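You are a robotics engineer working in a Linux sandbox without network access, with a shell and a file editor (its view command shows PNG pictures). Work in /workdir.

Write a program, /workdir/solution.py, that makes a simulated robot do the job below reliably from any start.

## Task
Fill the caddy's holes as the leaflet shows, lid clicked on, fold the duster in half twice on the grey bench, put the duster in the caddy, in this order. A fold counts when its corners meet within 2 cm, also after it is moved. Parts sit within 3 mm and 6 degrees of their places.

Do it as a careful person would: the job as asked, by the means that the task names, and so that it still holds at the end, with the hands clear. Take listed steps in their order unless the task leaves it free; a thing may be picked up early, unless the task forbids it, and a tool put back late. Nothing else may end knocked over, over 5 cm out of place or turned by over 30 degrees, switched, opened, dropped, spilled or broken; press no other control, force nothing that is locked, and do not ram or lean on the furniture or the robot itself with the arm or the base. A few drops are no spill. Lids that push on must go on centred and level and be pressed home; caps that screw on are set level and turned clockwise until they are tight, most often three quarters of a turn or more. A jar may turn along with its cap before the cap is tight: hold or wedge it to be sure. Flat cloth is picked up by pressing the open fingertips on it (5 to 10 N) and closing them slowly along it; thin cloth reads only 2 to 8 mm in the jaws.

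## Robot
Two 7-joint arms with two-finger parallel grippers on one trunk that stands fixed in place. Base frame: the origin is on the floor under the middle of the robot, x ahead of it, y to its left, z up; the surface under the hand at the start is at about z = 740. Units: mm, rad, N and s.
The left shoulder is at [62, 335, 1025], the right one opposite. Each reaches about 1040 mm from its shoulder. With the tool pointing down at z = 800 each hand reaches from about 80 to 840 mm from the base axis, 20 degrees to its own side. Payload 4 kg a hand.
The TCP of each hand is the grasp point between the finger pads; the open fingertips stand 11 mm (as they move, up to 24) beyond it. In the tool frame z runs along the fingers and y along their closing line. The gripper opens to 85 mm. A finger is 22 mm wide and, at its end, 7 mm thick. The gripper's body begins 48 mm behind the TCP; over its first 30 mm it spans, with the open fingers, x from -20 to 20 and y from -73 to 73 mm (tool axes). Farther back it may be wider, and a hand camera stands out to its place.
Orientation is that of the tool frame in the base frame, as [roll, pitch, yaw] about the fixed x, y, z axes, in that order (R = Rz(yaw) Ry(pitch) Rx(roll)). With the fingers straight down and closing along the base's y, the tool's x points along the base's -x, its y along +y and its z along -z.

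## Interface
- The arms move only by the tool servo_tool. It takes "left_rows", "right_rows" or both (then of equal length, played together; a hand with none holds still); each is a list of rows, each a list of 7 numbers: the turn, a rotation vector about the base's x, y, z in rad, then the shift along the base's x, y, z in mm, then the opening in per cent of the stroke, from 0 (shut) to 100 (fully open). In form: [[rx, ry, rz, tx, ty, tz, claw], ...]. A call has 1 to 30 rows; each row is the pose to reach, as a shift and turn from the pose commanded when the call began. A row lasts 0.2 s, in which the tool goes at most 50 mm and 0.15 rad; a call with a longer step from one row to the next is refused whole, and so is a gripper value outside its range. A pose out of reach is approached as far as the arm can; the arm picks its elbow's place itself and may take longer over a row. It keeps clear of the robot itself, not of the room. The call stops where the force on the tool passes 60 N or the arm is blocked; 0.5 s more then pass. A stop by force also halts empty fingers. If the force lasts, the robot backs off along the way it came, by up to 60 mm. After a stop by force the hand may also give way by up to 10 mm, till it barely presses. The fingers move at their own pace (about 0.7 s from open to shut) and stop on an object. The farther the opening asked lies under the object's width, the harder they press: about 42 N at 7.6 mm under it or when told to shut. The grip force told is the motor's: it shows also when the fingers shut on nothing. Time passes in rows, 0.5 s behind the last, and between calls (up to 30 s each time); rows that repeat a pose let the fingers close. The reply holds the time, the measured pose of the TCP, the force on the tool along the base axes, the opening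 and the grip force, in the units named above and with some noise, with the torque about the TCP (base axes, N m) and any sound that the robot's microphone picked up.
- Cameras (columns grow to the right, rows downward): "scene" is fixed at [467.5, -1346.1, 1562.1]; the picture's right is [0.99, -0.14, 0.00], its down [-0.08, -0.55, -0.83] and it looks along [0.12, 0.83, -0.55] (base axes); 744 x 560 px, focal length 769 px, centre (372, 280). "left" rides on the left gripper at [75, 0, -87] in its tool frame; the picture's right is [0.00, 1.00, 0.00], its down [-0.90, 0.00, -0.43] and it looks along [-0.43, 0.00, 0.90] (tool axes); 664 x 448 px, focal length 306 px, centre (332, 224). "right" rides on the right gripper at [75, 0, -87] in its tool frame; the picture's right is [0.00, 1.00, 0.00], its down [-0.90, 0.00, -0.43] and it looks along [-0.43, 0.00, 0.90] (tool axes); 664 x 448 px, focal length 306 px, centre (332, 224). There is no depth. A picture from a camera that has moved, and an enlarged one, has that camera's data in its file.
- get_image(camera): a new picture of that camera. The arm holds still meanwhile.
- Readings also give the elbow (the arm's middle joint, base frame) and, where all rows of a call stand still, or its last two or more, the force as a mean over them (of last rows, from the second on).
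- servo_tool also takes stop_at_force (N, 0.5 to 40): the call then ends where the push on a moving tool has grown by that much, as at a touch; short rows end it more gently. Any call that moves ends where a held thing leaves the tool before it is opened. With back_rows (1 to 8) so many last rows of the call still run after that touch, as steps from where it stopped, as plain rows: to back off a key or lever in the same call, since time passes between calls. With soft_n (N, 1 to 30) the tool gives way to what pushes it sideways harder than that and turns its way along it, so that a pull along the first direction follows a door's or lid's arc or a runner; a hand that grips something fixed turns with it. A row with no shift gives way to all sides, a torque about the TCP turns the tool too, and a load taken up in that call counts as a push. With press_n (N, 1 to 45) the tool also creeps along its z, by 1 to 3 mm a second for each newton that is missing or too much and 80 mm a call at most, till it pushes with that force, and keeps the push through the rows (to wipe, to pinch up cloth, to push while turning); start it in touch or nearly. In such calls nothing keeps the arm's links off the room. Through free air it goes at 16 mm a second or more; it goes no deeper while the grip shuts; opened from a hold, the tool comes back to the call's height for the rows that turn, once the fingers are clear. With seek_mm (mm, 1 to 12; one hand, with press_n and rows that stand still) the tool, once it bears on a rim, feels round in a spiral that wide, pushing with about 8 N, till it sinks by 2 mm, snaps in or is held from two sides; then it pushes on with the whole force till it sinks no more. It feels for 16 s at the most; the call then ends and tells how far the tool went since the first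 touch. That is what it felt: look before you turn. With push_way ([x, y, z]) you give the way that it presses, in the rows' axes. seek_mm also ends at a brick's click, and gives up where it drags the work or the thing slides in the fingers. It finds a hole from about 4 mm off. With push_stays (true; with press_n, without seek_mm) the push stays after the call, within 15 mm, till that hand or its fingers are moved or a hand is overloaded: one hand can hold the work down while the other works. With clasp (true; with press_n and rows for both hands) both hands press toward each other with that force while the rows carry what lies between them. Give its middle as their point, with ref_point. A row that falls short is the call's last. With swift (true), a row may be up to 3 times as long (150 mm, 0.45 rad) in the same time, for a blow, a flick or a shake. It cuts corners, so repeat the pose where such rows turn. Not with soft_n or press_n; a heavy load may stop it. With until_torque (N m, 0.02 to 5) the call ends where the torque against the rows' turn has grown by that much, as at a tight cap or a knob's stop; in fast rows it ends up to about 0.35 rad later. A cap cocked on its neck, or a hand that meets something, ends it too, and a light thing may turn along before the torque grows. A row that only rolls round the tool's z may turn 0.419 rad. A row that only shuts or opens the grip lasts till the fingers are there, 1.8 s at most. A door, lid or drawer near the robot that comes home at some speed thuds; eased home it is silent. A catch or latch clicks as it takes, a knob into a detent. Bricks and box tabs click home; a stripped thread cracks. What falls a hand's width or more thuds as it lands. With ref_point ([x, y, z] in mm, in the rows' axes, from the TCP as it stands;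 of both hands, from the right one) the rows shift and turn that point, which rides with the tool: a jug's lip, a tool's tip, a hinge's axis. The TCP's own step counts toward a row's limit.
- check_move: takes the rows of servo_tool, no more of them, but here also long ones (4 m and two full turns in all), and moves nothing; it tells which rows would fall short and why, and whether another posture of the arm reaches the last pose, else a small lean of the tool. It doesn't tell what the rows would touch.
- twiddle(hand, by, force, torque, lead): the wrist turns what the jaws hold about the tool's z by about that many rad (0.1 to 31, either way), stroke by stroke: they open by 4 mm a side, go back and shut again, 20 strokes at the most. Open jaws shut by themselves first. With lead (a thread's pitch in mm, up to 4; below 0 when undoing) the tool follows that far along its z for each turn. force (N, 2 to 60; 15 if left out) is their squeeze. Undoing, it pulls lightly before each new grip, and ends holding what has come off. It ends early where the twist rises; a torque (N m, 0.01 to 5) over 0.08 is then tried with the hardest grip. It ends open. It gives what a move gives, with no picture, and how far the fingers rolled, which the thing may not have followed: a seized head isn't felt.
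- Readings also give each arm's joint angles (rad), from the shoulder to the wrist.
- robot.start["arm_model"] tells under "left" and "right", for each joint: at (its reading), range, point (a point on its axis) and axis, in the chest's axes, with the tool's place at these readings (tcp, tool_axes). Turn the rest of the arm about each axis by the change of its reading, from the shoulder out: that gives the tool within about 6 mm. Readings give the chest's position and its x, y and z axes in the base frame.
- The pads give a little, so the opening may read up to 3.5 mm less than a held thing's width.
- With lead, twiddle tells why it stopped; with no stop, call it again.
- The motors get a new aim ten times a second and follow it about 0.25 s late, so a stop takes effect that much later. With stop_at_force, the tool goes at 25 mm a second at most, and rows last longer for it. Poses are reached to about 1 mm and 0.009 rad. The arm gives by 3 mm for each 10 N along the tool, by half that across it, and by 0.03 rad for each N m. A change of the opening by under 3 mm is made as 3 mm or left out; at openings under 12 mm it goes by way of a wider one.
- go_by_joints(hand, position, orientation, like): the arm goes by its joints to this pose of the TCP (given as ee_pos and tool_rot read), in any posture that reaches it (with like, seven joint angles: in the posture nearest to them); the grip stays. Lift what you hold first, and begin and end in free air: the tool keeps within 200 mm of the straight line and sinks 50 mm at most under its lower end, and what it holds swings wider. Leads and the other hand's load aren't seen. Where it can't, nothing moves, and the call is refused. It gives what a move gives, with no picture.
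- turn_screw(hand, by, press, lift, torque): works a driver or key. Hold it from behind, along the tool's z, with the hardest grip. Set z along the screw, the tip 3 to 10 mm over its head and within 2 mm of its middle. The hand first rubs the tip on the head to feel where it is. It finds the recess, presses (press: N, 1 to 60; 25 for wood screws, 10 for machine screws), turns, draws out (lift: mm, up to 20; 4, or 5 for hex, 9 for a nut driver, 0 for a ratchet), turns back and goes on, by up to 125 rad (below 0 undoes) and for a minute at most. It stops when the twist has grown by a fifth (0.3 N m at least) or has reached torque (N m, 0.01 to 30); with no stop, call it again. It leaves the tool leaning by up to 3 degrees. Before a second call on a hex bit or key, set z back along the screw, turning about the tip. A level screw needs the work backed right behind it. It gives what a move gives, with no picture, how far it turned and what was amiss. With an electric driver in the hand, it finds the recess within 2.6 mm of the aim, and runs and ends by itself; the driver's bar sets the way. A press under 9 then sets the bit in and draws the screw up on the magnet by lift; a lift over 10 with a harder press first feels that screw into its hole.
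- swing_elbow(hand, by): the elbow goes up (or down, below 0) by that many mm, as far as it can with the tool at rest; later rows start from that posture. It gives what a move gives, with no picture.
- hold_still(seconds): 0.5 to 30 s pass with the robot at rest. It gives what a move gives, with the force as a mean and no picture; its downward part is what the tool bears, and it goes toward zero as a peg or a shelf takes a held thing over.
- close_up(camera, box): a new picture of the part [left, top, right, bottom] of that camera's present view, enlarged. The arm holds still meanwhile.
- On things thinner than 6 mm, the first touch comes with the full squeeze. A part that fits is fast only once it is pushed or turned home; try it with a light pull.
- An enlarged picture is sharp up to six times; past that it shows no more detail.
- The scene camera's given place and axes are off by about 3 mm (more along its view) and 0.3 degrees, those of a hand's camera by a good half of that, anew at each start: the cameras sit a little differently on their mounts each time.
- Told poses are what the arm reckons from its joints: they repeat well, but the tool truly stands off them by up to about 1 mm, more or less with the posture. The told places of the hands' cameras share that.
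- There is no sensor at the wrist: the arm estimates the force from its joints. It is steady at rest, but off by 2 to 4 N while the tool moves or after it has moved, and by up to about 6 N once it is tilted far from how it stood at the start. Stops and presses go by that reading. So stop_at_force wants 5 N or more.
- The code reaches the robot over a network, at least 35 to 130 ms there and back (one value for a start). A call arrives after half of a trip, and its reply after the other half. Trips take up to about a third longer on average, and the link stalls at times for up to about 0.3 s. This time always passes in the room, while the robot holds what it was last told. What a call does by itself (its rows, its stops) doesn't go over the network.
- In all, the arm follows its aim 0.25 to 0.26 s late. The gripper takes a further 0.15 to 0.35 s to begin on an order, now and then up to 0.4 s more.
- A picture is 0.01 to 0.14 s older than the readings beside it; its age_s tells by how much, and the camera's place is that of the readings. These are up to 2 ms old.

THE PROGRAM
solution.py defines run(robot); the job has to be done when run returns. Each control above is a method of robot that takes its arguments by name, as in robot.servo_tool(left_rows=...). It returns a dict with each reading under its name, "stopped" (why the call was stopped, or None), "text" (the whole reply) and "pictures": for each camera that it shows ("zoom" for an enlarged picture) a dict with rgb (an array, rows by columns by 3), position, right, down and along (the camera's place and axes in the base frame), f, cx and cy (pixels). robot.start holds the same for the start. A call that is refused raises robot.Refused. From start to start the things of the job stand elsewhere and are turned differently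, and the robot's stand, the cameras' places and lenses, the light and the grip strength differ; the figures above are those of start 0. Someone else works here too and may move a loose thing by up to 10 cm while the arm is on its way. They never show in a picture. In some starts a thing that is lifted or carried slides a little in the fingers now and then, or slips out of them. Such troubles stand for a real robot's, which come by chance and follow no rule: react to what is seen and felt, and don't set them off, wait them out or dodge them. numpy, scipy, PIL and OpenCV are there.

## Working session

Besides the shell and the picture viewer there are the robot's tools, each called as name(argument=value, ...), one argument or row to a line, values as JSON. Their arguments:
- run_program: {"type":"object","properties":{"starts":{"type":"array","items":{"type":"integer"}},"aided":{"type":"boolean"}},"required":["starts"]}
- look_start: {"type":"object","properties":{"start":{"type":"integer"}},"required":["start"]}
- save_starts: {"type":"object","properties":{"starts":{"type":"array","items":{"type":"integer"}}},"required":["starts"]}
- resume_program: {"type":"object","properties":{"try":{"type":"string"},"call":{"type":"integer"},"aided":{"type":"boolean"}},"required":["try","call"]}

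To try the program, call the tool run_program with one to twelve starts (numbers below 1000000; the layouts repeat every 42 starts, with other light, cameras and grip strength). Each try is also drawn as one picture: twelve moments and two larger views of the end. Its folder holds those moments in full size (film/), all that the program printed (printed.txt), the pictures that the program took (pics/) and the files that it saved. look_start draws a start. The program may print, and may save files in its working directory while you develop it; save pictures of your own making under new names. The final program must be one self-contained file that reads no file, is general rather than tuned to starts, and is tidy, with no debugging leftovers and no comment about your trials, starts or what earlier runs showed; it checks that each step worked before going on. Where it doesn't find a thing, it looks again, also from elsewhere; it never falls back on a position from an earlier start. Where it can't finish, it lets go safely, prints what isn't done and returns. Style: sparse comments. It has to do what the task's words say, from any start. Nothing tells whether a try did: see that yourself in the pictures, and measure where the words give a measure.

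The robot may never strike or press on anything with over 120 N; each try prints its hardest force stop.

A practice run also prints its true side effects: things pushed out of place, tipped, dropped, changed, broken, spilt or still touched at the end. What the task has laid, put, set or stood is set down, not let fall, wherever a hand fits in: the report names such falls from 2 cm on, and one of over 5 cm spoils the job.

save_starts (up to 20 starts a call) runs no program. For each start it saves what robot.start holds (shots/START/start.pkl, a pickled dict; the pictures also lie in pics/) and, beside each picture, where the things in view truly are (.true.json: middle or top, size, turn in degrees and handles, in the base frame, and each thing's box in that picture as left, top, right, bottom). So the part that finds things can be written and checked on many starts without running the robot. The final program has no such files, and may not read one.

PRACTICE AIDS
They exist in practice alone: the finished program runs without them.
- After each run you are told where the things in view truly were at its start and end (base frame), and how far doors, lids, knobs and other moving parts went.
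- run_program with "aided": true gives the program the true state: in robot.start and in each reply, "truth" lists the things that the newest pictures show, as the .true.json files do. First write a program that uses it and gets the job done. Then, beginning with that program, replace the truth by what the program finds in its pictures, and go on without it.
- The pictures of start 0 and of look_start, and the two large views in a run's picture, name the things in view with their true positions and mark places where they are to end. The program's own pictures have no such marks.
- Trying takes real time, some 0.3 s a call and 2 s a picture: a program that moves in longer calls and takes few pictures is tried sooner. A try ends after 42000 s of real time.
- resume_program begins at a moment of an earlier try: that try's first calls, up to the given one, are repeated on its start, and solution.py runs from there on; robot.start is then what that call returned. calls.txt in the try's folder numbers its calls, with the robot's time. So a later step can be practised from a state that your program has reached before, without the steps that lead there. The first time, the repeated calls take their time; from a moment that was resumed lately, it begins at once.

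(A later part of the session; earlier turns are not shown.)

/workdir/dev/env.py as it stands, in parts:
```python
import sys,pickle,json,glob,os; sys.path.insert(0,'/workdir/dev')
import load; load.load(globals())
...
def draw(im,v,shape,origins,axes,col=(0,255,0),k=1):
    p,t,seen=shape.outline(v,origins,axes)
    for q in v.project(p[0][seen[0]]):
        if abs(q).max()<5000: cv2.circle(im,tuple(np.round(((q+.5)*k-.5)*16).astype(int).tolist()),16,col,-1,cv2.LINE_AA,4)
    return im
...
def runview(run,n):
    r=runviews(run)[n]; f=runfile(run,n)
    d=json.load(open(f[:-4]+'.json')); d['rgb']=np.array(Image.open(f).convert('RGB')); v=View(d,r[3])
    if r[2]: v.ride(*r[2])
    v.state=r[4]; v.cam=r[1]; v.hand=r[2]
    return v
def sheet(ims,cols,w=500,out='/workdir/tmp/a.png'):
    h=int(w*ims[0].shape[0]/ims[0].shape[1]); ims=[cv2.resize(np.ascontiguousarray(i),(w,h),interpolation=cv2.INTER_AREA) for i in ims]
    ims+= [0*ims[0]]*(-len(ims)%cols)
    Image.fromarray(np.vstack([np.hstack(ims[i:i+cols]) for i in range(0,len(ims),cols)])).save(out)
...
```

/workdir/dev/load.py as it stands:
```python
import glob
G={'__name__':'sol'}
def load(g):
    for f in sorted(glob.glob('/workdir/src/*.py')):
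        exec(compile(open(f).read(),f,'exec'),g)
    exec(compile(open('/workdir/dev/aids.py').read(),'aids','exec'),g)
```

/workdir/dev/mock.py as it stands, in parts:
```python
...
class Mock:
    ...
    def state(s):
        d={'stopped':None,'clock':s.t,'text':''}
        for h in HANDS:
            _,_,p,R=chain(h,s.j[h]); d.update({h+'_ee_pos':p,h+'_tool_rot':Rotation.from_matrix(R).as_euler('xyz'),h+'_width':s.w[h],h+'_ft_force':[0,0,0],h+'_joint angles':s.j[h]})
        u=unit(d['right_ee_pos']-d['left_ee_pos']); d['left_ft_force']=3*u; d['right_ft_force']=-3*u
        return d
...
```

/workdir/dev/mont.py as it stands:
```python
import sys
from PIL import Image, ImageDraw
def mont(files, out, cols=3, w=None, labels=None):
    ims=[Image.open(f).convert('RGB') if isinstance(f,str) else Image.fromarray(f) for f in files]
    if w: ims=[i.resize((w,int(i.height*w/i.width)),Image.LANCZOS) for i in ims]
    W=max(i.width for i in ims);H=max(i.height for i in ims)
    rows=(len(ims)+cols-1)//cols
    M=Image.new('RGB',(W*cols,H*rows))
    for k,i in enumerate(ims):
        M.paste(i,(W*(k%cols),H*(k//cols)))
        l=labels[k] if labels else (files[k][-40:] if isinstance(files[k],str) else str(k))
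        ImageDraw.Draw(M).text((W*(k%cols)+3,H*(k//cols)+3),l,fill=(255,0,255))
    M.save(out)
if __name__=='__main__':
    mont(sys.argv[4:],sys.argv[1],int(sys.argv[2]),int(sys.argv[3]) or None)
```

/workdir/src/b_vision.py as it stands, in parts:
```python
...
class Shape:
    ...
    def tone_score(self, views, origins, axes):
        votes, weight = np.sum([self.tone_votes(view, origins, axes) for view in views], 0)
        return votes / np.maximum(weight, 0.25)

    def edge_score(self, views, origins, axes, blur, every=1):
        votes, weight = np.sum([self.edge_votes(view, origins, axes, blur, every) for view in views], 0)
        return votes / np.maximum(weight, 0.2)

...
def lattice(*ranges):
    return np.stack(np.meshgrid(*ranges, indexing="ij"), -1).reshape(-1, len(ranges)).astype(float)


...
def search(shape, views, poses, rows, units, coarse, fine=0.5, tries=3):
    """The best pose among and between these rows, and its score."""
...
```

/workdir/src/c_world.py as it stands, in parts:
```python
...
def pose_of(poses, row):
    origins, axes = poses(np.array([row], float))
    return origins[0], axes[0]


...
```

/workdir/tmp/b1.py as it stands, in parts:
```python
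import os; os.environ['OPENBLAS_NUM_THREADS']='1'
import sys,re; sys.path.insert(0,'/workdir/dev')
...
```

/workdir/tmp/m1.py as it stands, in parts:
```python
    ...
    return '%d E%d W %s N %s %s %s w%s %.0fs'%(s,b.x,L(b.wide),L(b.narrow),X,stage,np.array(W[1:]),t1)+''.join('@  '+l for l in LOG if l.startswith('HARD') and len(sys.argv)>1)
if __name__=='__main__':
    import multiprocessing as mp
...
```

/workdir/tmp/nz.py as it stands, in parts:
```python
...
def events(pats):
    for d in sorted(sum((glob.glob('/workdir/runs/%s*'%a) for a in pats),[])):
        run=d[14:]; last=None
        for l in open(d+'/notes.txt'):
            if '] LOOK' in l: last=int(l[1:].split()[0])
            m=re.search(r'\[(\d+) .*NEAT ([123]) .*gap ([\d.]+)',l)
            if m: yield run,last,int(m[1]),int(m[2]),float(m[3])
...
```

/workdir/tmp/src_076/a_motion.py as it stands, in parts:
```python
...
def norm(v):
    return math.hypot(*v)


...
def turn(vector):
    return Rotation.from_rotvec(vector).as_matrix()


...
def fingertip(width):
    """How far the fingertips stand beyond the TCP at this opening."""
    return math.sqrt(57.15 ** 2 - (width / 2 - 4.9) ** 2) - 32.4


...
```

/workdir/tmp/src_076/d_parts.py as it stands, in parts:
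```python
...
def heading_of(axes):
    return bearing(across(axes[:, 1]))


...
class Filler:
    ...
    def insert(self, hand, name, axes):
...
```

View /workdir/tmp/a.png

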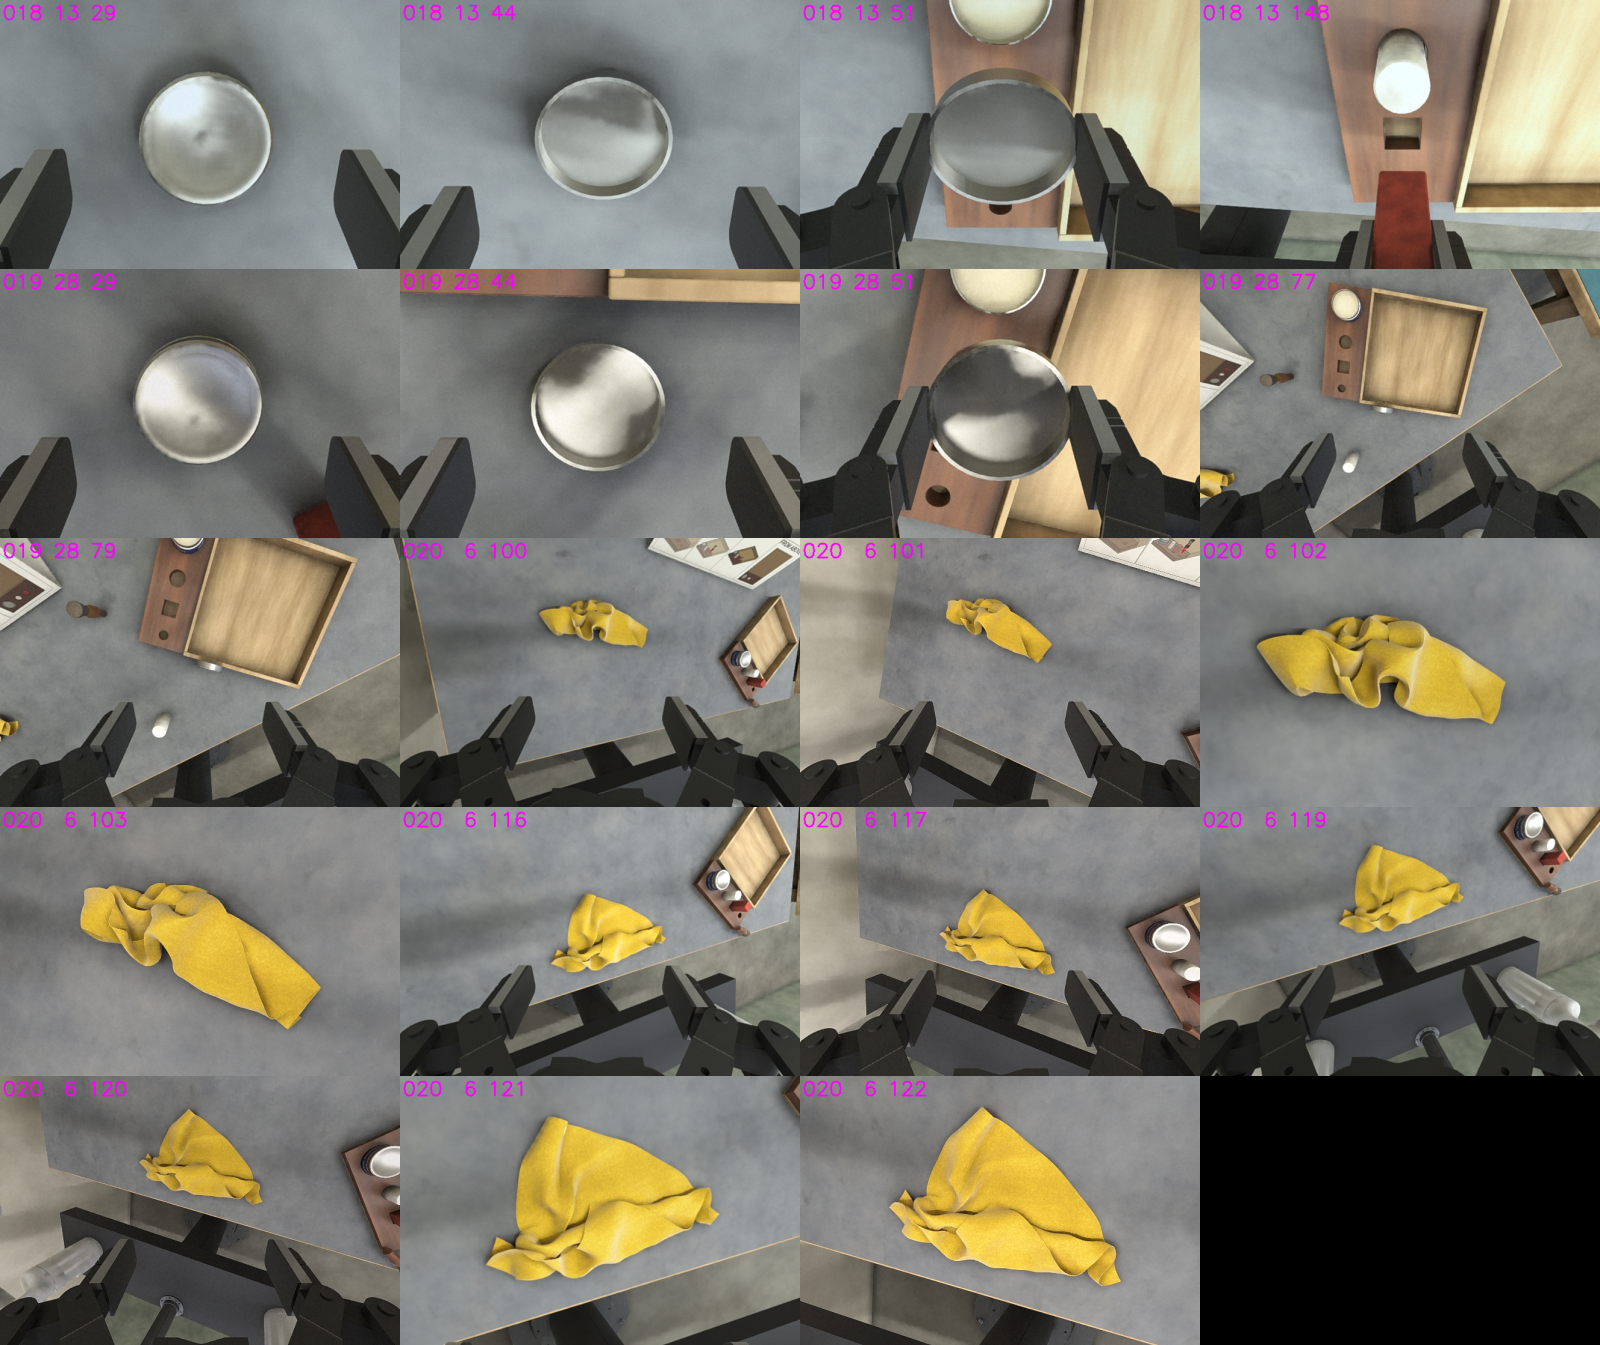

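```bash
cd /workdir && python3 - <<'E'
import glob,re,numpy as np
B=[];S=[]
for d in sorted(glob.glob('runs/01[89]*')+glob.glob('runs/020*')+glob.glob('runs/07[016]*')):
    for l in open(d+'/notes.txt'):
        m=re.search(r'\[(\d+) .*\] block (\w+) \[(.*?)\] ([\d.]+) \[(.*?)\]',l)
        if m: B.append((d[5:],m[1],m[2],np.array(m[3].split(),float),float(m[4]),float(m[5])))
        m=re.search(r'\[(\d+) .*\] slide (\w+) ([-\d.]+) ([\d.]+) TRUE\(tool\) \[(.*?)\] tilt (\d+) pitch ([-\d.]+)',l)
        if m: S.append((d[5:],m[1],m[2],float(m[3]),float(m[4]),np.array(m[5].split(),float),int(m[6]),float(m[7])))
print(len(B),np.percentile([b[5] for b in B],[5,25,50]))
for b in B:
    if np.hypot(*b[3][:2])>4 or b[5]<0.6: print(*b)
print(len(S))
for n in ('can','lid','stick','bar','brush'): print(n,np.percentile([s[4] for s in S if s[2]==n],[0,10,50,100]))
for s in S:
    if abs(s[5][2])>4 or abs(s[3])>4 or abs(s[5][0])>3: print(*s)
E
for r in 020_start6 020_start4 071_start15 071_start4 019_start5 019_start6 076_start3; do echo == $r; sed '/CHECKPOINT filled/q' runs/$r/notes.txt | grep -a -B3 "TROUBLE [^t]\|TROUBLE the [^l]\|home brush" | grep -v "^--" | cut -c1-130 | head -14; done
```

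```text
176 [0.67 0.7  0.72]
018_start10 124 brush [-7.41 -6.28 -0.04 -1.55] 0.66 0.76
018_start13 148 bar [-14.3   -2.11   0.24  -0.98] 0.6 0.6
018_start30 199 brush [-19.5   -9.84  -0.21   6.94] 0.6 0.6
018_start5 138 brush [-3.66 -1.97  0.56 -0.42] 0.7 0.7
020_start7 67 stick [-5.16 -1.41  0.79 -2.67] 0.69 0.69
071_start15 119 bar [ 14.06 -14.25  -4.01  -3.94] 0.17 0.23
071_start4 133 brush [ -8.25 -18.8   -3.18   0.8 ] 0.0 0.02
076_start7 81 stick [-6.38 -1.22  0.02 -2.06] 0.68 0.68
244
can [0.42  0.498 0.62  0.78 ]
lid [0.54 0.58 0.64 0.76]
stick [0.26 0.33 0.43 0.77]
bar [0.25  0.498 0.65  0.74 ]
brush [0.04 0.29 0.39 0.49]
018_start10 21 can 2.25 0.48 [-2.  -0.6  6.3] 2 0.6
018_start13 83 lid -6.0 0.57 [ 5.2 -0.1 -8. ] 90 1.0
018_start13 93 lid 5.0 0.65 [ 0.7 -0.1  5.3] 0 0.0
018_start30 91 bar -17.5 0.45 [-21.5  -0.   23. ] 1 -0.0
018_start30 143 bar 2.5 0.26 [ 2.2 -3.8 28.8] 172 -0.0
018_start30 182 bar 1.75 0.48 [ 1.6 -0.7 22.6] 11 0.0
019_start21 19 can 7.25 0.57 [-0.2 -0.   7.8] 0 0.0
019_start5 38 can 4.75 0.42 [ 2.9 -1.1  0.8] 23 0.0
019_start6 120 bar 4.25 0.63 [0.8 1.  4.1] 1 0.0
019_start6 136 brush 10.25 0.41 [-3.4  0.5 17.7] 5 0.2
020_start21 92 bar 22.5 0.51 [ 0.2 -0.5 21.3] 5 -0.0
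020_start4 91 brush -11.0 0.31 [ 0.3  0.4 -0.2] 0 -0.0
020_start4 99 brush 9.5 0.45 [-0.5  0.3 10.6] 0 -0.0
020_start5 36 lid -4.75 0.66 [ 0.3  0.1 -5.8] 0 0.0
020_start6 89 brush 16.75 0.36 [-7.1  0.2 34.2] 11 0.2
020_start7 21 can 6.75 0.49 [-0.9 -0.4  0.3] 0 -0.0
020_start7 82 bar 5.75 0.65 [-0.4  0.3  4.9] 1 0.0
070_start21 59 stick 23.0 0.52 [ 0.7  0.1 22.8] 1 0.0
070_start36 21 can 4.25 0.62 [-0.7 -0.2  5.2] 0 0.2
070_start7 20 can 6.0 0.48 [-1.1  0.5  0.2] 0 -0.0
071_start15 79 bar 4.5 0.32 [-10.   -2.3  21.4] 1 0.4
071_start15 88 bar -0.5 0.37 [-7.8 -1.9 19. ] 1 0.4
071_start15 118 bar -0.25 0.25 [-17.9  -3.8  26.6] 21 0.4
071_start7 21 can 6.0 0.48 [-1.6  0.6 -0.5] 0 0.0
076_start0 60 stick 3.25 0.55 [0.1 0.3 5. ] 0 0.4
076_start3 162 brush -4.75 0.39 [  4.   -0.3 -15.2] 53 -0.0
076_start4 76 stick 4.25 0.26 [ 1.1 -0.2  4.1] 1 -0.0
== 020_start6
[89 t158] slide brush 16.75 0.36 TRUE(tool) [-7.1  0.2 34.2] tilt 11 pitch 0.2
[90 t158] block brush [ 0.09 -0.52  0.16 -1.69] 0.68 [0.68]
[93 t162] entry brush [-0.21 -0.25 -6.32] [-4.7 -2.6 17. ]
[94 t163] home brush [-1.61 -2.05 -0.22] [-6.  -4.5 14.7]
== 020_start4
[91 t151] slide brush -11.00 0.31 TRUE(tool) [ 0.3  0.4 -0.2] tilt 0 pitch -0.0
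[92 t151] block brush [ 0.14  0.09 -0.03 -1.31] 0.70 [0.7]
[95 t155] entry brush [-0.29 -0.59 -5.1 ] [-2.5  0.9  2.7]
[96 t156] home brush [ 0.01 -0.69 10.9 ] [-7.2  3.8 23.3]
[96 t156] TROUBLE the brush did not go into its hole
[114 t192] slide brush -3.25 0.27 TRUE(tool) [ 0.2 -0.3  0.4] tilt 0 pitch 0.0
[115 t192] block brush [ 0.28  0.61 -0.16 -1.83] 0.70 [0.7]
[118 t196] entry brush [ 0.23 -0.52 -6.65] [-2.4  0.7  1.5]
[119 t197] home brush [ 0.33 -0.62  3.25] [-2.9  1.2  7.5]
== 071_start15
[83 t163] entry bar [ 0.57 -0.09  2.84] [-0.5  1.3  8.2]
[85 t180]   >> the right tool went since the first touch: [-0.6, -0.1, 0.0]
[85 t180] home bar [-0.13 -0.29 18.84] [ 3.2 -1.7  7. ]
[85 t180] TROUBLE the bar did not go into its hole
[115 t235] grip bar 24.00 35.30 [-0.08 -0.04 -0.37]
[118 t238] slide bar -0.25 0.25 TRUE(tool) [-17.9  -3.8  26.6] tilt 21 pitch 0.4
[119 t238] block bar [ 14.06 -14.25  -4.01  -3.94] 0.17 [0.23]
[119 t238] TROUBLE the caddy is not where it was
[187 t368] block brush [-0.19 -0.14  0.05 -0.33] 0.74 [0.74]
[190 t373] entry brush [0.37 0.32 2.98] [-1.9  2.3  8.6]
[192 t380]   >> the right tool went since the first touch: [-4.0, 4.5, -15.9] | stopped in row 4 (right hand): it sank and bears a
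[192 t380] home brush [-3.43  5.12  3.18] [ 0.1  1.4 -3.2]
== 071_start4
[128 t226] grip brush 20.80 36.50 [ 0.31 -0.03  0.42]
[132 t238] slide brush 1.00 0.04 TRUE(tool) [0.1 1.1 1.3] tilt 1 pitch 0.6
[133 t238] block brush [ -8.25 -18.8   -3.18   0.8 ] 0.00 [0.02]
[133 t238] TROUBLE the caddy is not where it was
[154 t284] slide brush -0.75 0.22 TRUE(tool) [ 1.7 -0.1  0.4] tilt 1 pitch -0.0
[155 t284] block brush [ 0.14 -0.19 -0.13 -1.55] 0.70 [0.7]
[158 t288] entry brush [ 0.26  0.37 -6.6 ] [-0.4  1.   0.8]
[159 t289] home brush [ 0.16 -0.53  0.  ] [-1.6  0.5  2.2]
== 019_start5
[10 t12] spot brush False [ 369.6 -207.2    0. ] 0.62
[10 t12] plan can [inf 1.2] right True
[13 t23] sight can [ 422.4 -110.     0. ] 0.03 [-12.37  17.62   0.  ]
[13 t23] TROUBLE the can is not where it was
[31 t54] block can [-0.09  1.41 -0.11  0.66] 0.70 [0.7]
[34 t58] entry can [-0.03  0.51 -3.  ] [-2.   3.   5.1]
[35 t60] home can [0.37 0.81 9.4 ] [-6.1  2.1 18.8]
[35 t60] TROUBLE the can did not go into its hole
[124 t196] slide brush -2.25 0.39 TRUE(tool) [-0.6  0.1  0. ] tilt 0 pitch -0.0
[125 t196] block brush [ 0.33 -0.42 -0.19 -0.19] 0.71 [0.71]
[128 t200] entry brush [ 0.14  0.11 -5.65] [ 0.5  1.3 -0.4]
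[129 t201] home brush [0.14 0.01 2.45] [-0.9  1.6  5.3]
== 019_start6
[10 t12] spot brush False [457.9 224.6   0. ] 0.44
[10 t12] plan can [3.76 1.11] right True
[13 t22] sight can [ 679.3 -131.7    0. ] 0.02 [ 40.9 -44.    0. ]
[13 t22] TROUBLE the can is not where it was
[59 t101] grip lid 52.80 17.60 [ 0.36 -0.36 -0.31]
[62 t107] slide lid -0.50 0.64 TRUE(tool) [0.9 0.4 0.1] tilt 1 pitch -0.0
[63 t107] rim [-9.11 19.17] 0.04
[63 t107] TROUBLE the open can is not where it was
[136 t225] slide brush 10.25 0.41 TRUE(tool) [-3.4  0.5 17.7] tilt 5 pitch 0.2
[137 t225] block brush [-0.14 -0.05 -0.16 -1.88] 0.72 [0.72]
[140 t229] entry brush [ 0.69  0.54 -6.25] [-0.9  2.   2.2]
[141 t230] home brush [0.39 0.34 6.35] [-3.4  4.2 17.6]
== 076_start3
[129 t225] spot brush False [ 331.4 -336.9    0. ] 0.15
[129 t225] spot brush True [ 321.3 -301.5    0.2] 0.36
[129 t225] plan brush [inf inf inf inf inf inf inf inf inf inf inf inf inf inf inf inf inf inf inf inf inf inf inf inf] left False
[129 t225] TROUBLE no hand can take the brush to its place
[141 t244] spot brush True [547.7 339.9   2.1] 0.51
[141 t244] plan brush [ inf 12.7  inf  inf  inf  inf  inf  inf  inf 12.7  inf  inf  inf  inf  inf  inf  inf 12.7  7.4  inf  inf  i
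[144 t253] sight brush [563.5 349.2   2.2] 0.22 [15.81  9.3   0.08]
[144 t253] TROUBLE the brush is not where it was
[206 t381] slide brush -1.50 0.39 TRUE(tool) [ 0.1 -0.3  0.1] tilt 0 pitch -0.0
[207 t381] block brush [-1.5   0.09 -0.11 -1.5 ] 0.73 [0.73]
[210 t385] entry brush [ 0.44 -1.06 -5.2 ] [ 2.9 -1.4  2.2]
[211 t386] home brush [-0.06 -0.56  0.1 ] [ 1.1 -1.4  3.9]
```

```bash
cd /workdir && cat > tmp/s1.py <<'E'
import os; os.environ['OPENBLAS_NUM_THREADS']='1'
import sys,re; sys.path.insert(0,'/workdir/dev')
import env
from env import *
def samples(pats):
    for d in sorted(sum((glob.glob('/workdir/runs/%s*'%a) for a in pats),[])):
        for l in open(d+'/notes.txt'):
            m=re.search(r'\[(\d+) .*\] slide (\w+) .*TRUE\(tool\) \[(.*?)\] tilt (\d+) pitch ([-\d.]+)',l)
            if m and abs(int(m[4])-90)>20: yield d[14:],int(m[1]),m[2],np.array(m[3].split(),float),int(m[4])
def prep(s):
    run,n,name,off,tilt=s; v=runview(run,n); pos,axes=v.hand[:2]
    t=[t for t in v.state['truth'] if t['name']==TN[name]][0]
    own=turn(heading_of(axes)*UP); origin=np.array(t['centre'])-axes@off-SIZES[name][1]/2*UP
    return v,pos,axes,origin,own,np.array(t['centre'])
if __name__=='__main__':
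    ims=[]
    for s in samples(['01[89]','020','07[016]']):
        if (s[0],s[1]) in [('018_start30',91),('018_start30',143),('018_start30',182),('019_start5',38),('019_start6',136),('020_start4',91),('020_start6',89),('020_start7',21),('071_start15',79),('071_start15',118),('071_start4',132),('076_start3',162),('019_start21',19),('070_start21',59),('076_start4',76),('018_start10',21)]:
            v,pos,axes,origin,own,c=prep(s); im=draw(v.rgb.copy(),v,SHAPES[s[2]],origin[None],own[None])
            cv2.putText(im,'%s %d %s t%d'%(s[0][:3]+s[0][9:].rjust(3),s[1],s[3].astype(int),s[4]),(4,32),0,1,(255,0,255),2); ims.append(im)
    sheet(ims,4,400)
E
python3 tmp/s1.py
```

```text
(no output)
```

View /workdir/tmp/a.png

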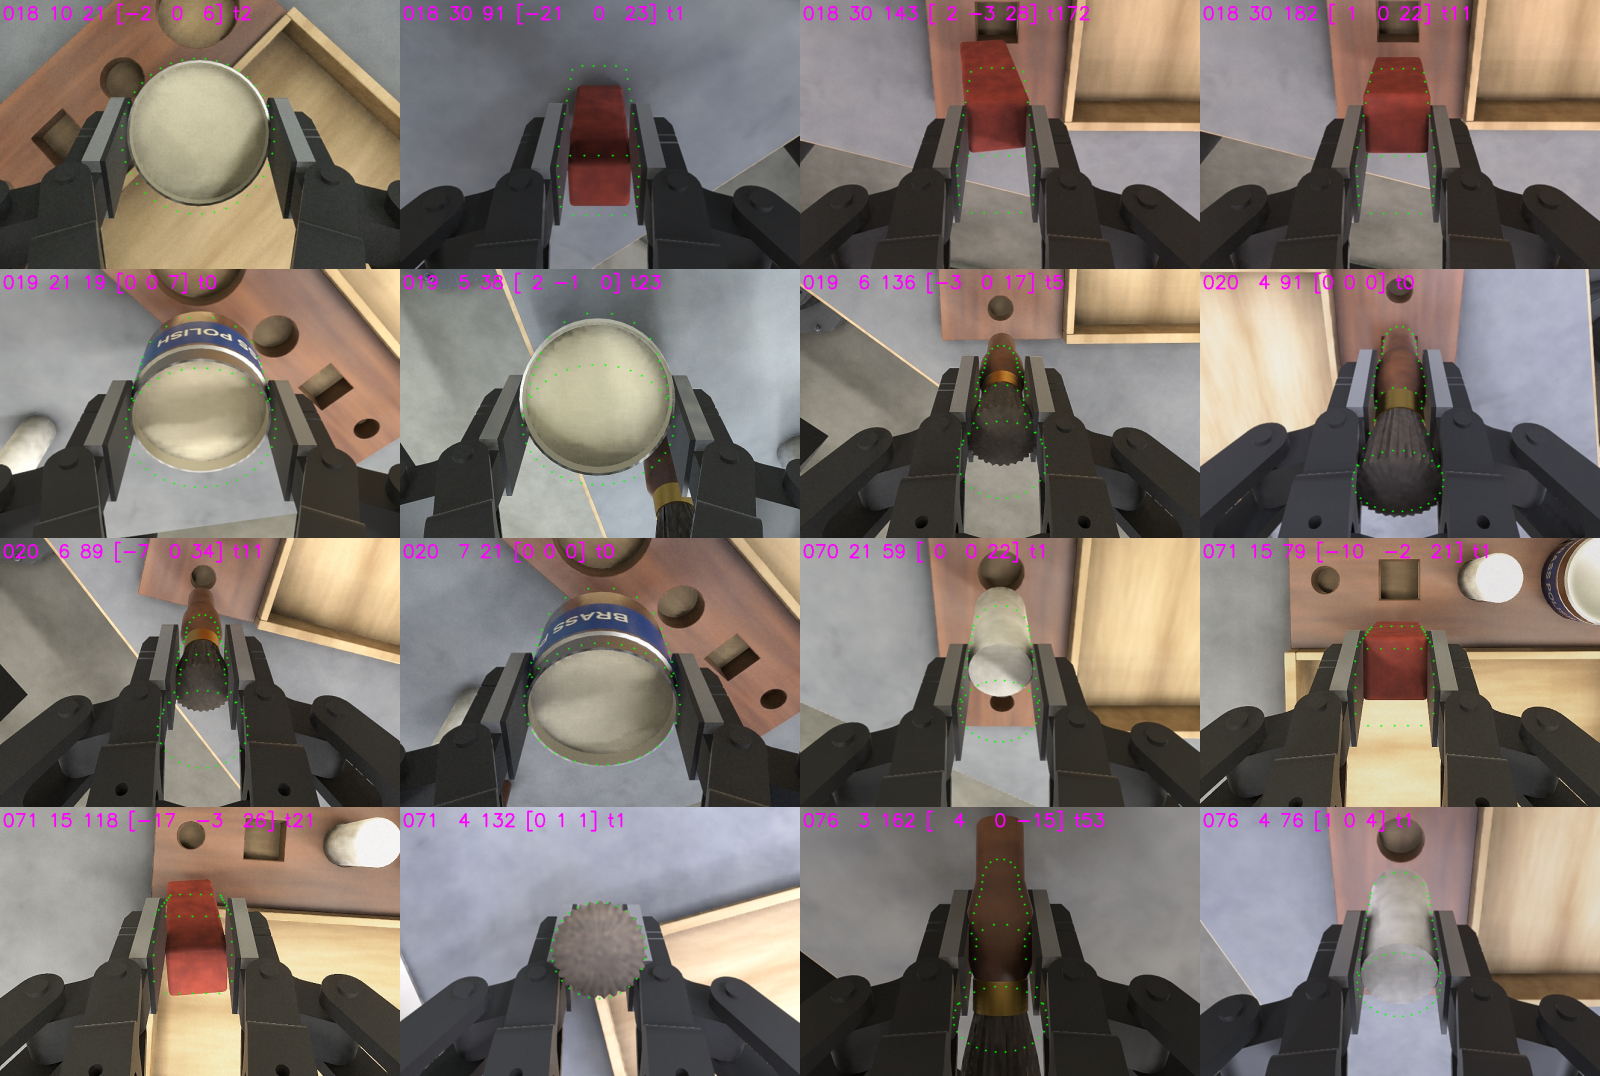

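```bash
cd /workdir && cat > tmp/s2.py <<'E'
from s1 import *
def fit(name,v,pos,axes,origin,own,width,mode):
    shape=SHAPES[name]; pivot=pos+(fingertip(width)-10)*axes[:,2]; front=at(way(heading_of(axes)),0)
    def poses(rows):
        tilt=turn(np.outer(rows[:,2],axes[:,1]))
        return pivot+np.einsum('nij,nj->ni',tilt,origin-pivot-np.outer(rows[:,0],UP)+np.outer(rows[:,1],front)),tilt@own
    rows=lattice(np.arange(-8,min(SIZES[name][1]-18,44) if name!='lid' else 8,1.),(-1.5,0,1.5),np.arange(-8,9)*0.05)
    e=shape.edge_score([v],*poses(rows),0.8); t=shape.tone_score([v],*poses(rows))
    out=[]
    for k,(a,b,c) in ((0,(.001,.02,.3)),(.3,(.001,.02,.3)),(.8,(.001,.02,.3)),(.3,(.002,.01,.4)),(.3,(.001,.04,.2))):
        sc=e*(1-k+k*t)-np.abs(rows)@[a,b,c]-0.03*(abs(rows[:,0])>2); i=sc.argmax(); o,R=pose_of(poses,rows[i]); out.append((rows[i],sc[i],o+SIZES[name][1]/2*R[:,2]))
    return out
def one(s):
    v,pos,axes,origin,own,c=prep(s)
    return s,[(r,sc,axes.T@(c-m)) for r,sc,m in fit(s[2],v,pos,axes,origin,own,v.hand[2],0)]
if __name__=='__main__':
    import multiprocessing as mp
    R=mp.Pool(2).map(one,[s for s in samples(['01[89]','020','07[016]']) if s[4]<30 or s[2]=='bar'])
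    pickle.dump(R,open('/workdir/tmp/s2.pkl','wb'))
    for k in range(5): print(k,[sum(norm(f[k][2])>t for s,f in R) for t in (3,5,8)],sum(abs(abs(f[k][0][2])*57-min(s[4],180-s[4]))>5 for s,f in R))
    for s,f in R:
        r,sc,e=f[1]
        if norm(e)>4 or abs(abs(r[2])*57-min(s[4],180-s[4]))>5 or r[0]>10: print(s[0],s[1],s[2],s[3],s[4],'|',r*[1,1,57],'%.2f'%sc,e)
E
cd tmp && time python3 s2.py
```

```text
0 [66, 48, 10] 58
1 [71, 47, 8] 57
2 [43, 19, 8] 34
3 [59, 42, 12] 42
4 [79, 50, 8] 67
018_start10 21 can [-2.  -0.6  6.3] 2 | [10.  0.  0.] 0.75 [ 3.7 -0.6 -1.9]
018_start13 20 can [ 0.4  0.4 -0.1] 1 | [  4.    0.  -14.2] 0.50 [ 4.1  0.4 -3.6]
018_start13 236 brush [0.2 0.7 0.1] 0 | [-7.   0.   5.7] 0.54 [1.5 0.7 7. ]
018_start23 95 brush [-0.1  0.3 -0. ] 0 | [-6.   0.   5.7] 0.53 [1.2 0.3 5.9]
018_start30 91 bar [-21.5  -0.   23. ] 1 | [ -1.    0.  -17.1] 0.39 [-19.7  -0.   24.3]
018_start30 143 bar [ 2.2 -3.8 28.8] 172 | [32.   0.   2.9] 0.27 [ 0.1 -3.9 -3.2]
018_start30 182 bar [ 1.6 -0.7 22.6] 11 | [32.   0.  -5.7] 0.47 [ 5.5 -0.9 -9.2]
018_start30 198 brush [ 0.7 -0.6 -0.3] 0 | [-6.   0.   5.7] 0.46 [ 1.9 -0.6  5.6]
018_start30 202 brush [ 0.7  0.  -0.5] 0 | [-6.   0.   5.7] 0.51 [2.  0.  5.4]
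018_start30 217 brush [-1.4 -0.7  0.3] 0 | [-7.   0.   5.7] 0.53 [-0.  -0.7  7.2]
018_start5 20 can [ 0.3 -1.2  0.4] 0 | [  2.    0.  -11.4] 0.56 [ 2.8 -1.2 -1.4]
018_start5 137 brush [-0.8  0.4  0.1] 0 | [-7.   0.   5.7] 0.52 [0.5 0.4 7. ]
018_start6 20 can [0.6 0.3 0.6] 0 | [ 2.   0.  -8.6] 0.48 [ 2.5  0.3 -1.2]
019_start12 93 brush [ 0.9  0.  -0.5] 0 | [-8.   0.   2.9] 0.44 [ 1.6 -0.   7.4]
019_start21 19 can [-0.2 -0.   7.8] 0 | [ 12.    0.  -11.4] 0.44 [ 4.4  0.  -3.8]
019_start21 91 brush [-0.7 -0.6 -0.5] 0 | [-7.   0.   5.7] 0.56 [ 0.6 -0.6  6.4]
019_start23 97 brush [ 0.2 -0.2 -0. ] 0 | [-6.   0.   5.7] 0.54 [ 1.4 -0.2  5.9]
019_start28 148 brush [-1.  -0.1  0.4] 0 | [-7.   1.5  5.7] 0.49 [-1.1 -0.1  7.5]
019_start4 20 can [ 0.6  1.2 -0.7] 0 | [  2.    0.  -11.4] 0.50 [ 3.   1.2 -2.4]
019_start4 91 brush [ 0.7 -0.9 -0.9] 1 | [-7.   0.   5.7] 0.36 [ 2.1 -0.9  6. ]
019_start41 91 brush [-0.6  0.2  0.2] 0 | [-6.   0.   5.7] 0.49 [0.6 0.2 6.1]
019_start5 30 can [ 1.2 -0.4  0.8] 0 | [  2.    0.  -11.4] 0.54 [ 3.6 -0.4 -0.8]
019_start5 38 can [ 2.9 -1.1  0.8] 23 | [  7.    1.5 -11.4] 0.33 [ 4.8 -1.1 -6. ]
019_start5 53 can [0.7 0.1 0.3] 0 | [  1.    0.  -11.4] 0.58 [ 3.1  0.1 -0.4]
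019_start5 124 brush [-0.6  0.1  0. ] 0 | [-7.   0.   5.7] 0.50 [0.8 0.1 6.9]
019_start6 136 brush [-3.4  0.5 17.7] 5 | [15.   0.   2.9] 0.46 [-0.9  0.6  2.9]
020_start12 20 can [ 0.2  0.5 -0.2] 1 | [  2.    0.  -11.4] 0.56 [ 2.8  0.5 -1.8]
020_start12 93 brush [0.7 0.3 0.1] 0 | [-8.   0.   2.9] 0.40 [1.4 0.3 8. ]
020_start21 92 bar [ 0.2 -0.5 21.3] 5 | [23.   1.5 -5.7] 0.60 [ 1.6 -0.5 -1.6]
020_start21 109 brush [-1.   0.3 -0.4] 0 | [-8.   0.   5.7] 0.53 [0.5 0.3 7.6]
020_start23 94 brush [ 1.2  0.1 -0.5] 0 | [-8.   1.5  5.7] 0.51 [1.1 0.1 7.6]
020_start4 91 brush [ 0.3  0.4 -0.2] 0 | [-8.   0.   2.9] 0.37 [1.  0.4 7.8]
020_start4 99 brush [-0.5  0.3 10.6] 0 | [4.  0.  5.7] 0.49 [0.8 0.3 6.5]
020_start4 114 brush [ 0.2 -0.3  0.4] 0 | [-8.   0.   5.7] 0.36 [ 1.6 -0.3  8.4]
020_start41 20 can [-0.  -0.4 -0. ] 0 | [ 2.   0.  -5.7] 0.57 [ 1.6 -0.4 -1.6]
020_start41 90 brush [-1.6 -0.2 -0.5] 0 | [-7.   0.   5.7] 0.51 [-0.3 -0.2  6.4]
020_start5 20 can [ 0.8 -0.2  0.5] 0 | [  2.    0.  -14.2] 0.56 [ 4.  -0.2 -0.8]
020_start5 94 brush [-0.7  0.1  0.3] 0 | [-7.   0.   5.7] 0.50 [0.7 0.1 7.2]
020_start6 89 brush [-7.1  0.2 34.2] 11 | [26.   0.   2.9] 0.43 [-2.8  0.1  8.5]
020_start7 98 brush [-0.3  0.3  0.1] 0 | [-8.   1.5  5.7] 0.53 [-0.4  0.3  8.1]
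070_start0 122 brush [ 0.3  0.1 -0.2] 0 | [-6.   0.   5.7] 0.52 [1.6 0.1 5.7]
070_start1 67 can [ 1.  -1.1  0.5] 0 | [  2.    1.5 -11.4] 0.58 [ 2.  -1.1 -1.5]
070_start1 139 brush [-0.3  0.3 -0.1] 0 | [-6.   0.   5.7] 0.52 [0.9 0.3 5.9]
070_start2 20 can [-0.5 -0.2  0.3] 0 | [  2.    0.  -14.2] 0.60 [ 2.8 -0.2 -1.3]
070_start2 91 brush [-1.6 -0.3 -0.4] 0 | [-7.   0.   5.7] 0.49 [-0.3 -0.3  6.5]
070_start20 20 can [ 1.6  0.2 -0.1] 1 | [  2.    0.  -14.2] 0.59 [ 4.6  0.2 -1.5]
070_start20 104 brush [0.1 0.1 0.4] 0 | [-6.   0.   5.7] 0.41 [1.4 0.1 6.3]
070_start21 59 stick [ 0.7  0.1 22.8] 1 | [23.  0.  0.] 0.40 [ 0.7 -0.1 -0.2]
070_start21 90 brush [ 0.2 -0.1 -0.1] 0 | [-6.   0.   5.7] 0.56 [ 1.5 -0.1  5.8]
070_start24 35 can [ 0.5  0.3 -0.2] 0 | [  2.    0.  -11.4] 0.50 [ 3.2  0.3 -1.9]
070_start36 21 can [-0.7 -0.2  5.2] 0 | [ 7.   0.  -5.7] 0.58 [ 2.4 -0.2 -1.2]
070_start36 95 brush [-0.2  0.4  0. ] 0 | [-7.   0.   5.7] 0.41 [1.1 0.4 7. ]
070_start7 112 brush [-0.4  1.  -0.3] 0 | [-7.   0.   5.7] 0.54 [1.  1.  6.6]
071_start0 123 brush [ 0.7  0.4 -0.6] 0 | [-6.   0.   5.7] 0.50 [2.  0.4 5.3]
071_start15 79 bar [-10.   -2.3  21.4] 1 | [23.  0.  0.] 0.58 [-1.1 -2.3  0.2]
071_start15 88 bar [-7.8 -1.9 19. ] 1 | [14.  0.  0.] 0.48 [-2.3 -1.9  6.1]
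071_start15 118 bar [-17.9  -3.8  26.6] 21 | [1.  1.5 8.6] 0.29 [-20.   -3.8  24.6]
071_start21 107 brush [-0.5 -0.8 -0.2] 0 | [-7.   0.   5.7] 0.54 [ 0.8 -0.8  6.7]
071_start3 92 brush [ 0.2  0.1 -0.2] 0 | [-7.   0.   5.7] 0.43 [1.5 0.1 6.8]
071_start4 20 can [ 0.9  0.2 -0.1] 1 | [ 2.   0.  -8.6] 0.49 [ 2.8  0.2 -1.9]
071_start4 154 brush [ 1.7 -0.1  0.4] 1 | [-6.   0.   5.7] 0.33 [ 3.  -0.1  6.3]
071_start7 21 can [-1.6  0.6 -0.5] 0 | [ 1.   0.  -5.7] 0.54 [-0.4  0.6 -1.5]
071_start7 125 brush [-0.5  0.7  0.4] 0 | [-7.   0.   5.7] 0.53 [0.8 0.7 7.3]
076_start0 93 brush [ 0.8  0.5 -0.8] 0 | [-6.   0.   5.7] 0.51 [2.1 0.5 5.1]
076_start12 20 can [ 0.5 -0.2 -0.3] 1 | [  2.    0.  -11.4] 0.56 [ 3.1 -0.2 -2. ]
076_start12 93 brush [0.3 0.4 0.1] 0 | [-8.   0.   2.9] 0.45 [1.  0.4 8.1]
076_start3 206 brush [ 0.1 -0.3  0.1] 0 | [-7.   0.   5.7] 0.44 [ 1.4 -0.3  7. ]
076_start4 108 brush [ 0.5 -0.7  0.6] 0 | [-7.   0.   5.7] 0.35 [ 1.8 -0.7  7.5]
076_start7 112 brush [-0.9 -0.  -0.5] 0 | [-7.   0.   5.7] 0.55 [ 0.4 -0.   6.5]
real	0m12.532s
user	0m20.012s
sys	0m3.317s
```

```bash
cd /workdir && grep -ah "spot can True" runs/0{18,19,20,70,71,76}*/notes.txt | awk '$NF>0.33' | head; cat > tmp/s2.py <<'E'
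from s1 import *
def fit(name,v,pos,axes,origin,own,width,mode):
    out=[]
    slides=np.arange(-4,{'can':20,'lid':5,'stick':30,'bar':34,'brush':46}[name],.5); P=origin-np.outer(slides,UP),np.tile(own,(len(slides),1,1))
    for sides in (1,0):
        shape=copy.copy(SHAPES[name]); shape.edges=shape.edges[shape.edges[:,0,2]>SIZES[name][1]-4]
        t=shape.tone_score([v],*P)
        if not sides: shape.profile=np.zeros(0)
        e=shape.edge_score([v],*P,0.7)
        for k in (0,.4,.8):
            sc=e*(1-k+k*t)-.002*abs(slides); i=sc.argmax(); out.append((slides[i],sc[i],P[0][i]+SIZES[name][1]/2*UP))
    return out
def one(s):
    v,pos,axes,origin,own,c=prep(s)
    return s,[(r,sc,axes.T@(c-m)) for r,sc,m in fit(s[2],v,pos,axes,origin,own,v.hand[2],0)]
if __name__=='__main__':
    import multiprocessing as mp
    R=mp.Pool(2).map(one,[s for s in samples(['01[89]','020','07[016]']) if s[4]<30 or s[2]=='bar'])
    for k in range(6): print(k,[sum(norm(f[k][2])>t for s,f in R) for t in (3,5,8)],[sum(norm(f[k][2])>4 for s,f in R if s[2]==n) for n in PARTS])
    for s,f in R:
        r,sc,e=f[4]
        if norm(e)>4 or r>10 or sc<0.2: print(s[0],s[1],s[2],s[3],s[4],'|',r,'%.2f'%sc,e)
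E
cd tmp && time python3 s2.py
```

```text
0 [40, 20, 6] [12, 1, 0, 5, 6]
1 [36, 15, 4] [10, 2, 0, 5, 5]
2 [42, 25, 12] [19, 2, 0, 5, 4]
3 [65, 49, 35] [12, 1, 0, 5, 34]
4 [65, 49, 34] [12, 2, 0, 5, 34]
5 [63, 46, 34] [14, 2, 0, 5, 28]
018_start10 123 brush [1.3 0.3 0.6] 0 | 13.0 0.34 [  3.9   0.3 -12.1]
018_start13 236 brush [0.2 0.7 0.1] 0 | 15.0 0.13 [  0.2   0.7 -14.9]
018_start23 20 can [ 1.   0.5 -0.1] 1 | 6.5 0.71 [ 2.3  0.5 -6.5]
018_start23 95 brush [-0.1  0.3 -0. ] 0 | 16.0 0.22 [ -0.1   0.2 -16. ]
018_start30 91 bar [-21.5  -0.   23. ] 1 | 3.5 0.49 [-21.5   0.   19.5]
018_start30 143 bar [ 2.2 -3.8 28.8] 172 | 31.5 0.42 [ 2.1 -3.9 -2.7]
018_start30 182 bar [ 1.6 -0.7 22.6] 11 | 30.0 0.39 [ 1.6 -0.9 -7.4]
018_start30 198 brush [ 0.7 -0.6 -0.3] 0 | 16.0 0.20 [  0.7  -0.5 -16.3]
018_start30 202 brush [ 0.7  0.  -0.5] 0 | 15.5 0.19 [  0.6  -0.  -16. ]
018_start30 217 brush [-1.4 -0.7  0.3] 0 | -3.0 0.15 [-1.4 -0.7  3.3]
018_start5 137 brush [-0.8  0.4  0.1] 0 | 14.5 0.18 [ -0.8   0.3 -14.4]
018_start6 89 brush [0.2 0.5 0.1] 1 | 13.0 0.26 [  2.7   0.5 -12.7]
019_start12 93 brush [ 0.9  0.  -0.5] 0 | 15.0 0.17 [  0.9   0.  -15.5]
019_start21 19 can [-0.2 -0.   7.8] 0 | 14.5 0.37 [-0.2  0.  -6.7]
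019_start23 20 can [2.1 0.5 0.2] 0 | 3.5 0.66 [ 2.8  0.5 -3.2]
019_start23 97 brush [ 0.2 -0.2 -0. ] 0 | 15.5 0.22 [  0.2  -0.2 -15.5]
019_start28 148 brush [-1.  -0.1  0.4] 0 | 16.5 0.19 [ -1.   -0.1 -16.1]
019_start4 59 stick [1.1 0.2 0.2] 0 | -0.5 0.19 [1.1 0.2 0.7]
019_start4 91 brush [ 0.7 -0.9 -0.9] 1 | 14.0 0.14 [  0.6  -1.  -14.9]
019_start41 91 brush [-0.6  0.2  0.2] 0 | 15.0 0.15 [ -0.6   0.3 -14.8]
019_start5 38 can [ 2.9 -1.1  0.8] 23 | 5.5 0.32 [ 2.9 -1.1 -4.7]
019_start5 124 brush [-0.6  0.1  0. ] 0 | 14.5 0.19 [ -0.6   0.  -14.5]
019_start6 136 brush [-3.4  0.5 17.7] 5 | 13.5 0.34 [-0.7  0.5  4.5]
020_start12 93 brush [0.7 0.3 0.1] 0 | 15.0 0.16 [  0.7   0.3 -14.9]
020_start21 20 can [ 1.  -0.1  0.2] 1 | 7.5 0.40 [ 1.  -0.1 -7.3]
020_start21 92 bar [ 0.2 -0.5 21.3] 5 | 23.0 0.52 [ 0.  -0.5 -1.7]
020_start23 94 brush [ 1.2  0.1 -0.5] 0 | 15.5 0.25 [  1.1   0.  -16. ]
020_start4 59 stick [-0.1  0.4 -0.1] 1 | 0.0 0.20 [-0.1  0.4 -0.1]
020_start4 91 brush [ 0.3  0.4 -0.2] 0 | 15.0 0.16 [  0.3   0.4 -15.2]
020_start4 99 brush [-0.5  0.3 10.6] 0 | 25.5 0.13 [ -0.6   0.2 -14.9]
020_start4 114 brush [ 0.2 -0.3  0.4] 0 | 13.5 0.15 [  0.2  -0.3 -13.1]
020_start41 36 lid [ 2.2 -0.5 -0.1] 1 | 4.0 0.64 [ 3.  -0.5 -4. ]
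020_start41 90 brush [-1.6 -0.2 -0.5] 0 | 13.5 0.17 [ -1.6  -0.2 -14. ]
020_start5 94 brush [-0.7  0.1  0.3] 0 | 14.0 0.22 [ -0.7   0.1 -13.7]
020_start6 89 brush [-7.1  0.2 34.2] 11 | 25.0 0.35 [-2.1  0.1  9.7]
020_start7 21 can [-0.9 -0.4  0.3] 0 | 6.0 0.39 [-0.9 -0.4 -5.7]
070_start0 122 brush [ 0.3  0.1 -0.2] 0 | 15.0 0.12 [  0.3   0.2 -15.2]
070_start1 139 brush [-0.3  0.3 -0.1] 0 | -1.5 0.18 [-0.3  0.3  1.4]
070_start2 20 can [-0.5 -0.2  0.3] 0 | 5.0 0.59 [-0.5 -0.2 -4.7]
070_start2 91 brush [-1.6 -0.3 -0.4] 0 | -3.5 0.18 [-1.6 -0.3  3.1]
070_start20 33 can [-0.3 -0.2 -0.2] 0 | 4.0 0.44 [-0.3 -0.2 -4.2]
070_start20 104 brush [0.1 0.1 0.4] 0 | 15.0 0.23 [  0.    0.1 -14.6]
070_start21 59 stick [ 0.7  0.1 22.8] 1 | 23.0 0.36 [ 0.7 -0.1 -0.2]
070_start24 35 can [ 0.5  0.3 -0.2] 0 | 6.0 0.43 [ 0.5  0.3 -6.2]
070_start24 123 brush [-0.3 -0.3 -0.6] 1 | 14.5 0.21 [ -0.2  -0.2 -15.1]
070_start36 21 can [-0.7 -0.2  5.2] 0 | 10.5 0.59 [ 1.4 -0.2 -5.1]
070_start36 95 brush [-0.2  0.4  0. ] 0 | 14.0 0.15 [ -0.1   0.5 -14. ]
070_start7 20 can [-1.1  0.5  0.2] 0 | 6.0 0.40 [-1.1  0.5 -5.8]
070_start7 112 brush [-0.4  1.  -0.3] 0 | -2.0 0.17 [-0.4  1.   1.7]
071_start0 123 brush [ 0.7  0.4 -0.6] 0 | 9.5 0.13 [  0.7   0.4 -10.1]
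071_start15 79 bar [-10.   -2.3  21.4] 1 | 23.5 0.61 [-0.9 -2.3 -0.3]
071_start15 88 bar [-7.8 -1.9 19. ] 1 | 14.0 0.45 [-2.3 -1.9  6.1]
071_start15 118 bar [-17.9  -3.8  26.6] 21 | -0.5 0.35 [-18.1  -3.8  27.1]
071_start15 186 brush [-2.3 -0.6 -0.4] 0 | -4.0 0.42 [-3.9 -0.6  3.3]
071_start21 19 can [ 0.3 -0.1  0.3] 0 | 6.0 0.40 [ 0.3 -0.1 -5.7]
071_start3 92 brush [ 0.2  0.1 -0.2] 0 | 15.0 0.13 [  0.2   0.  -15.2]
071_start4 71 stick [-0.1 -0.1 -0.2] 1 | -0.5 0.17 [-0.1 -0.1  0.3]
071_start4 154 brush [ 1.7 -0.1  0.4] 1 | 15.5 0.13 [  1.6  -0.1 -15.1]
076_start0 36 lid [2.8 1.2 1.6] 1 | 4.5 0.68 [ 4.6  1.2 -2.5]
076_start0 93 brush [ 0.8  0.5 -0.8] 0 | 15.5 0.15 [  0.8   0.4 -16.3]
076_start12 93 brush [0.3 0.4 0.1] 0 | 15.0 0.16 [  0.3   0.4 -14.9]
076_start3 206 brush [ 0.1 -0.3  0.1] 0 | 15.0 0.16 [  0.1  -0.4 -14.9]
076_start4 76 stick [ 1.1 -0.2  4.1] 1 | 4.5 0.14 [ 1.1 -0.2 -0.4]
076_start4 108 brush [ 0.5 -0.7  0.6] 0 | 15.5 0.18 [  0.5  -0.7 -14.9]
real	0m8.899s
user	0m15.097s
sys	0m1.630s
```

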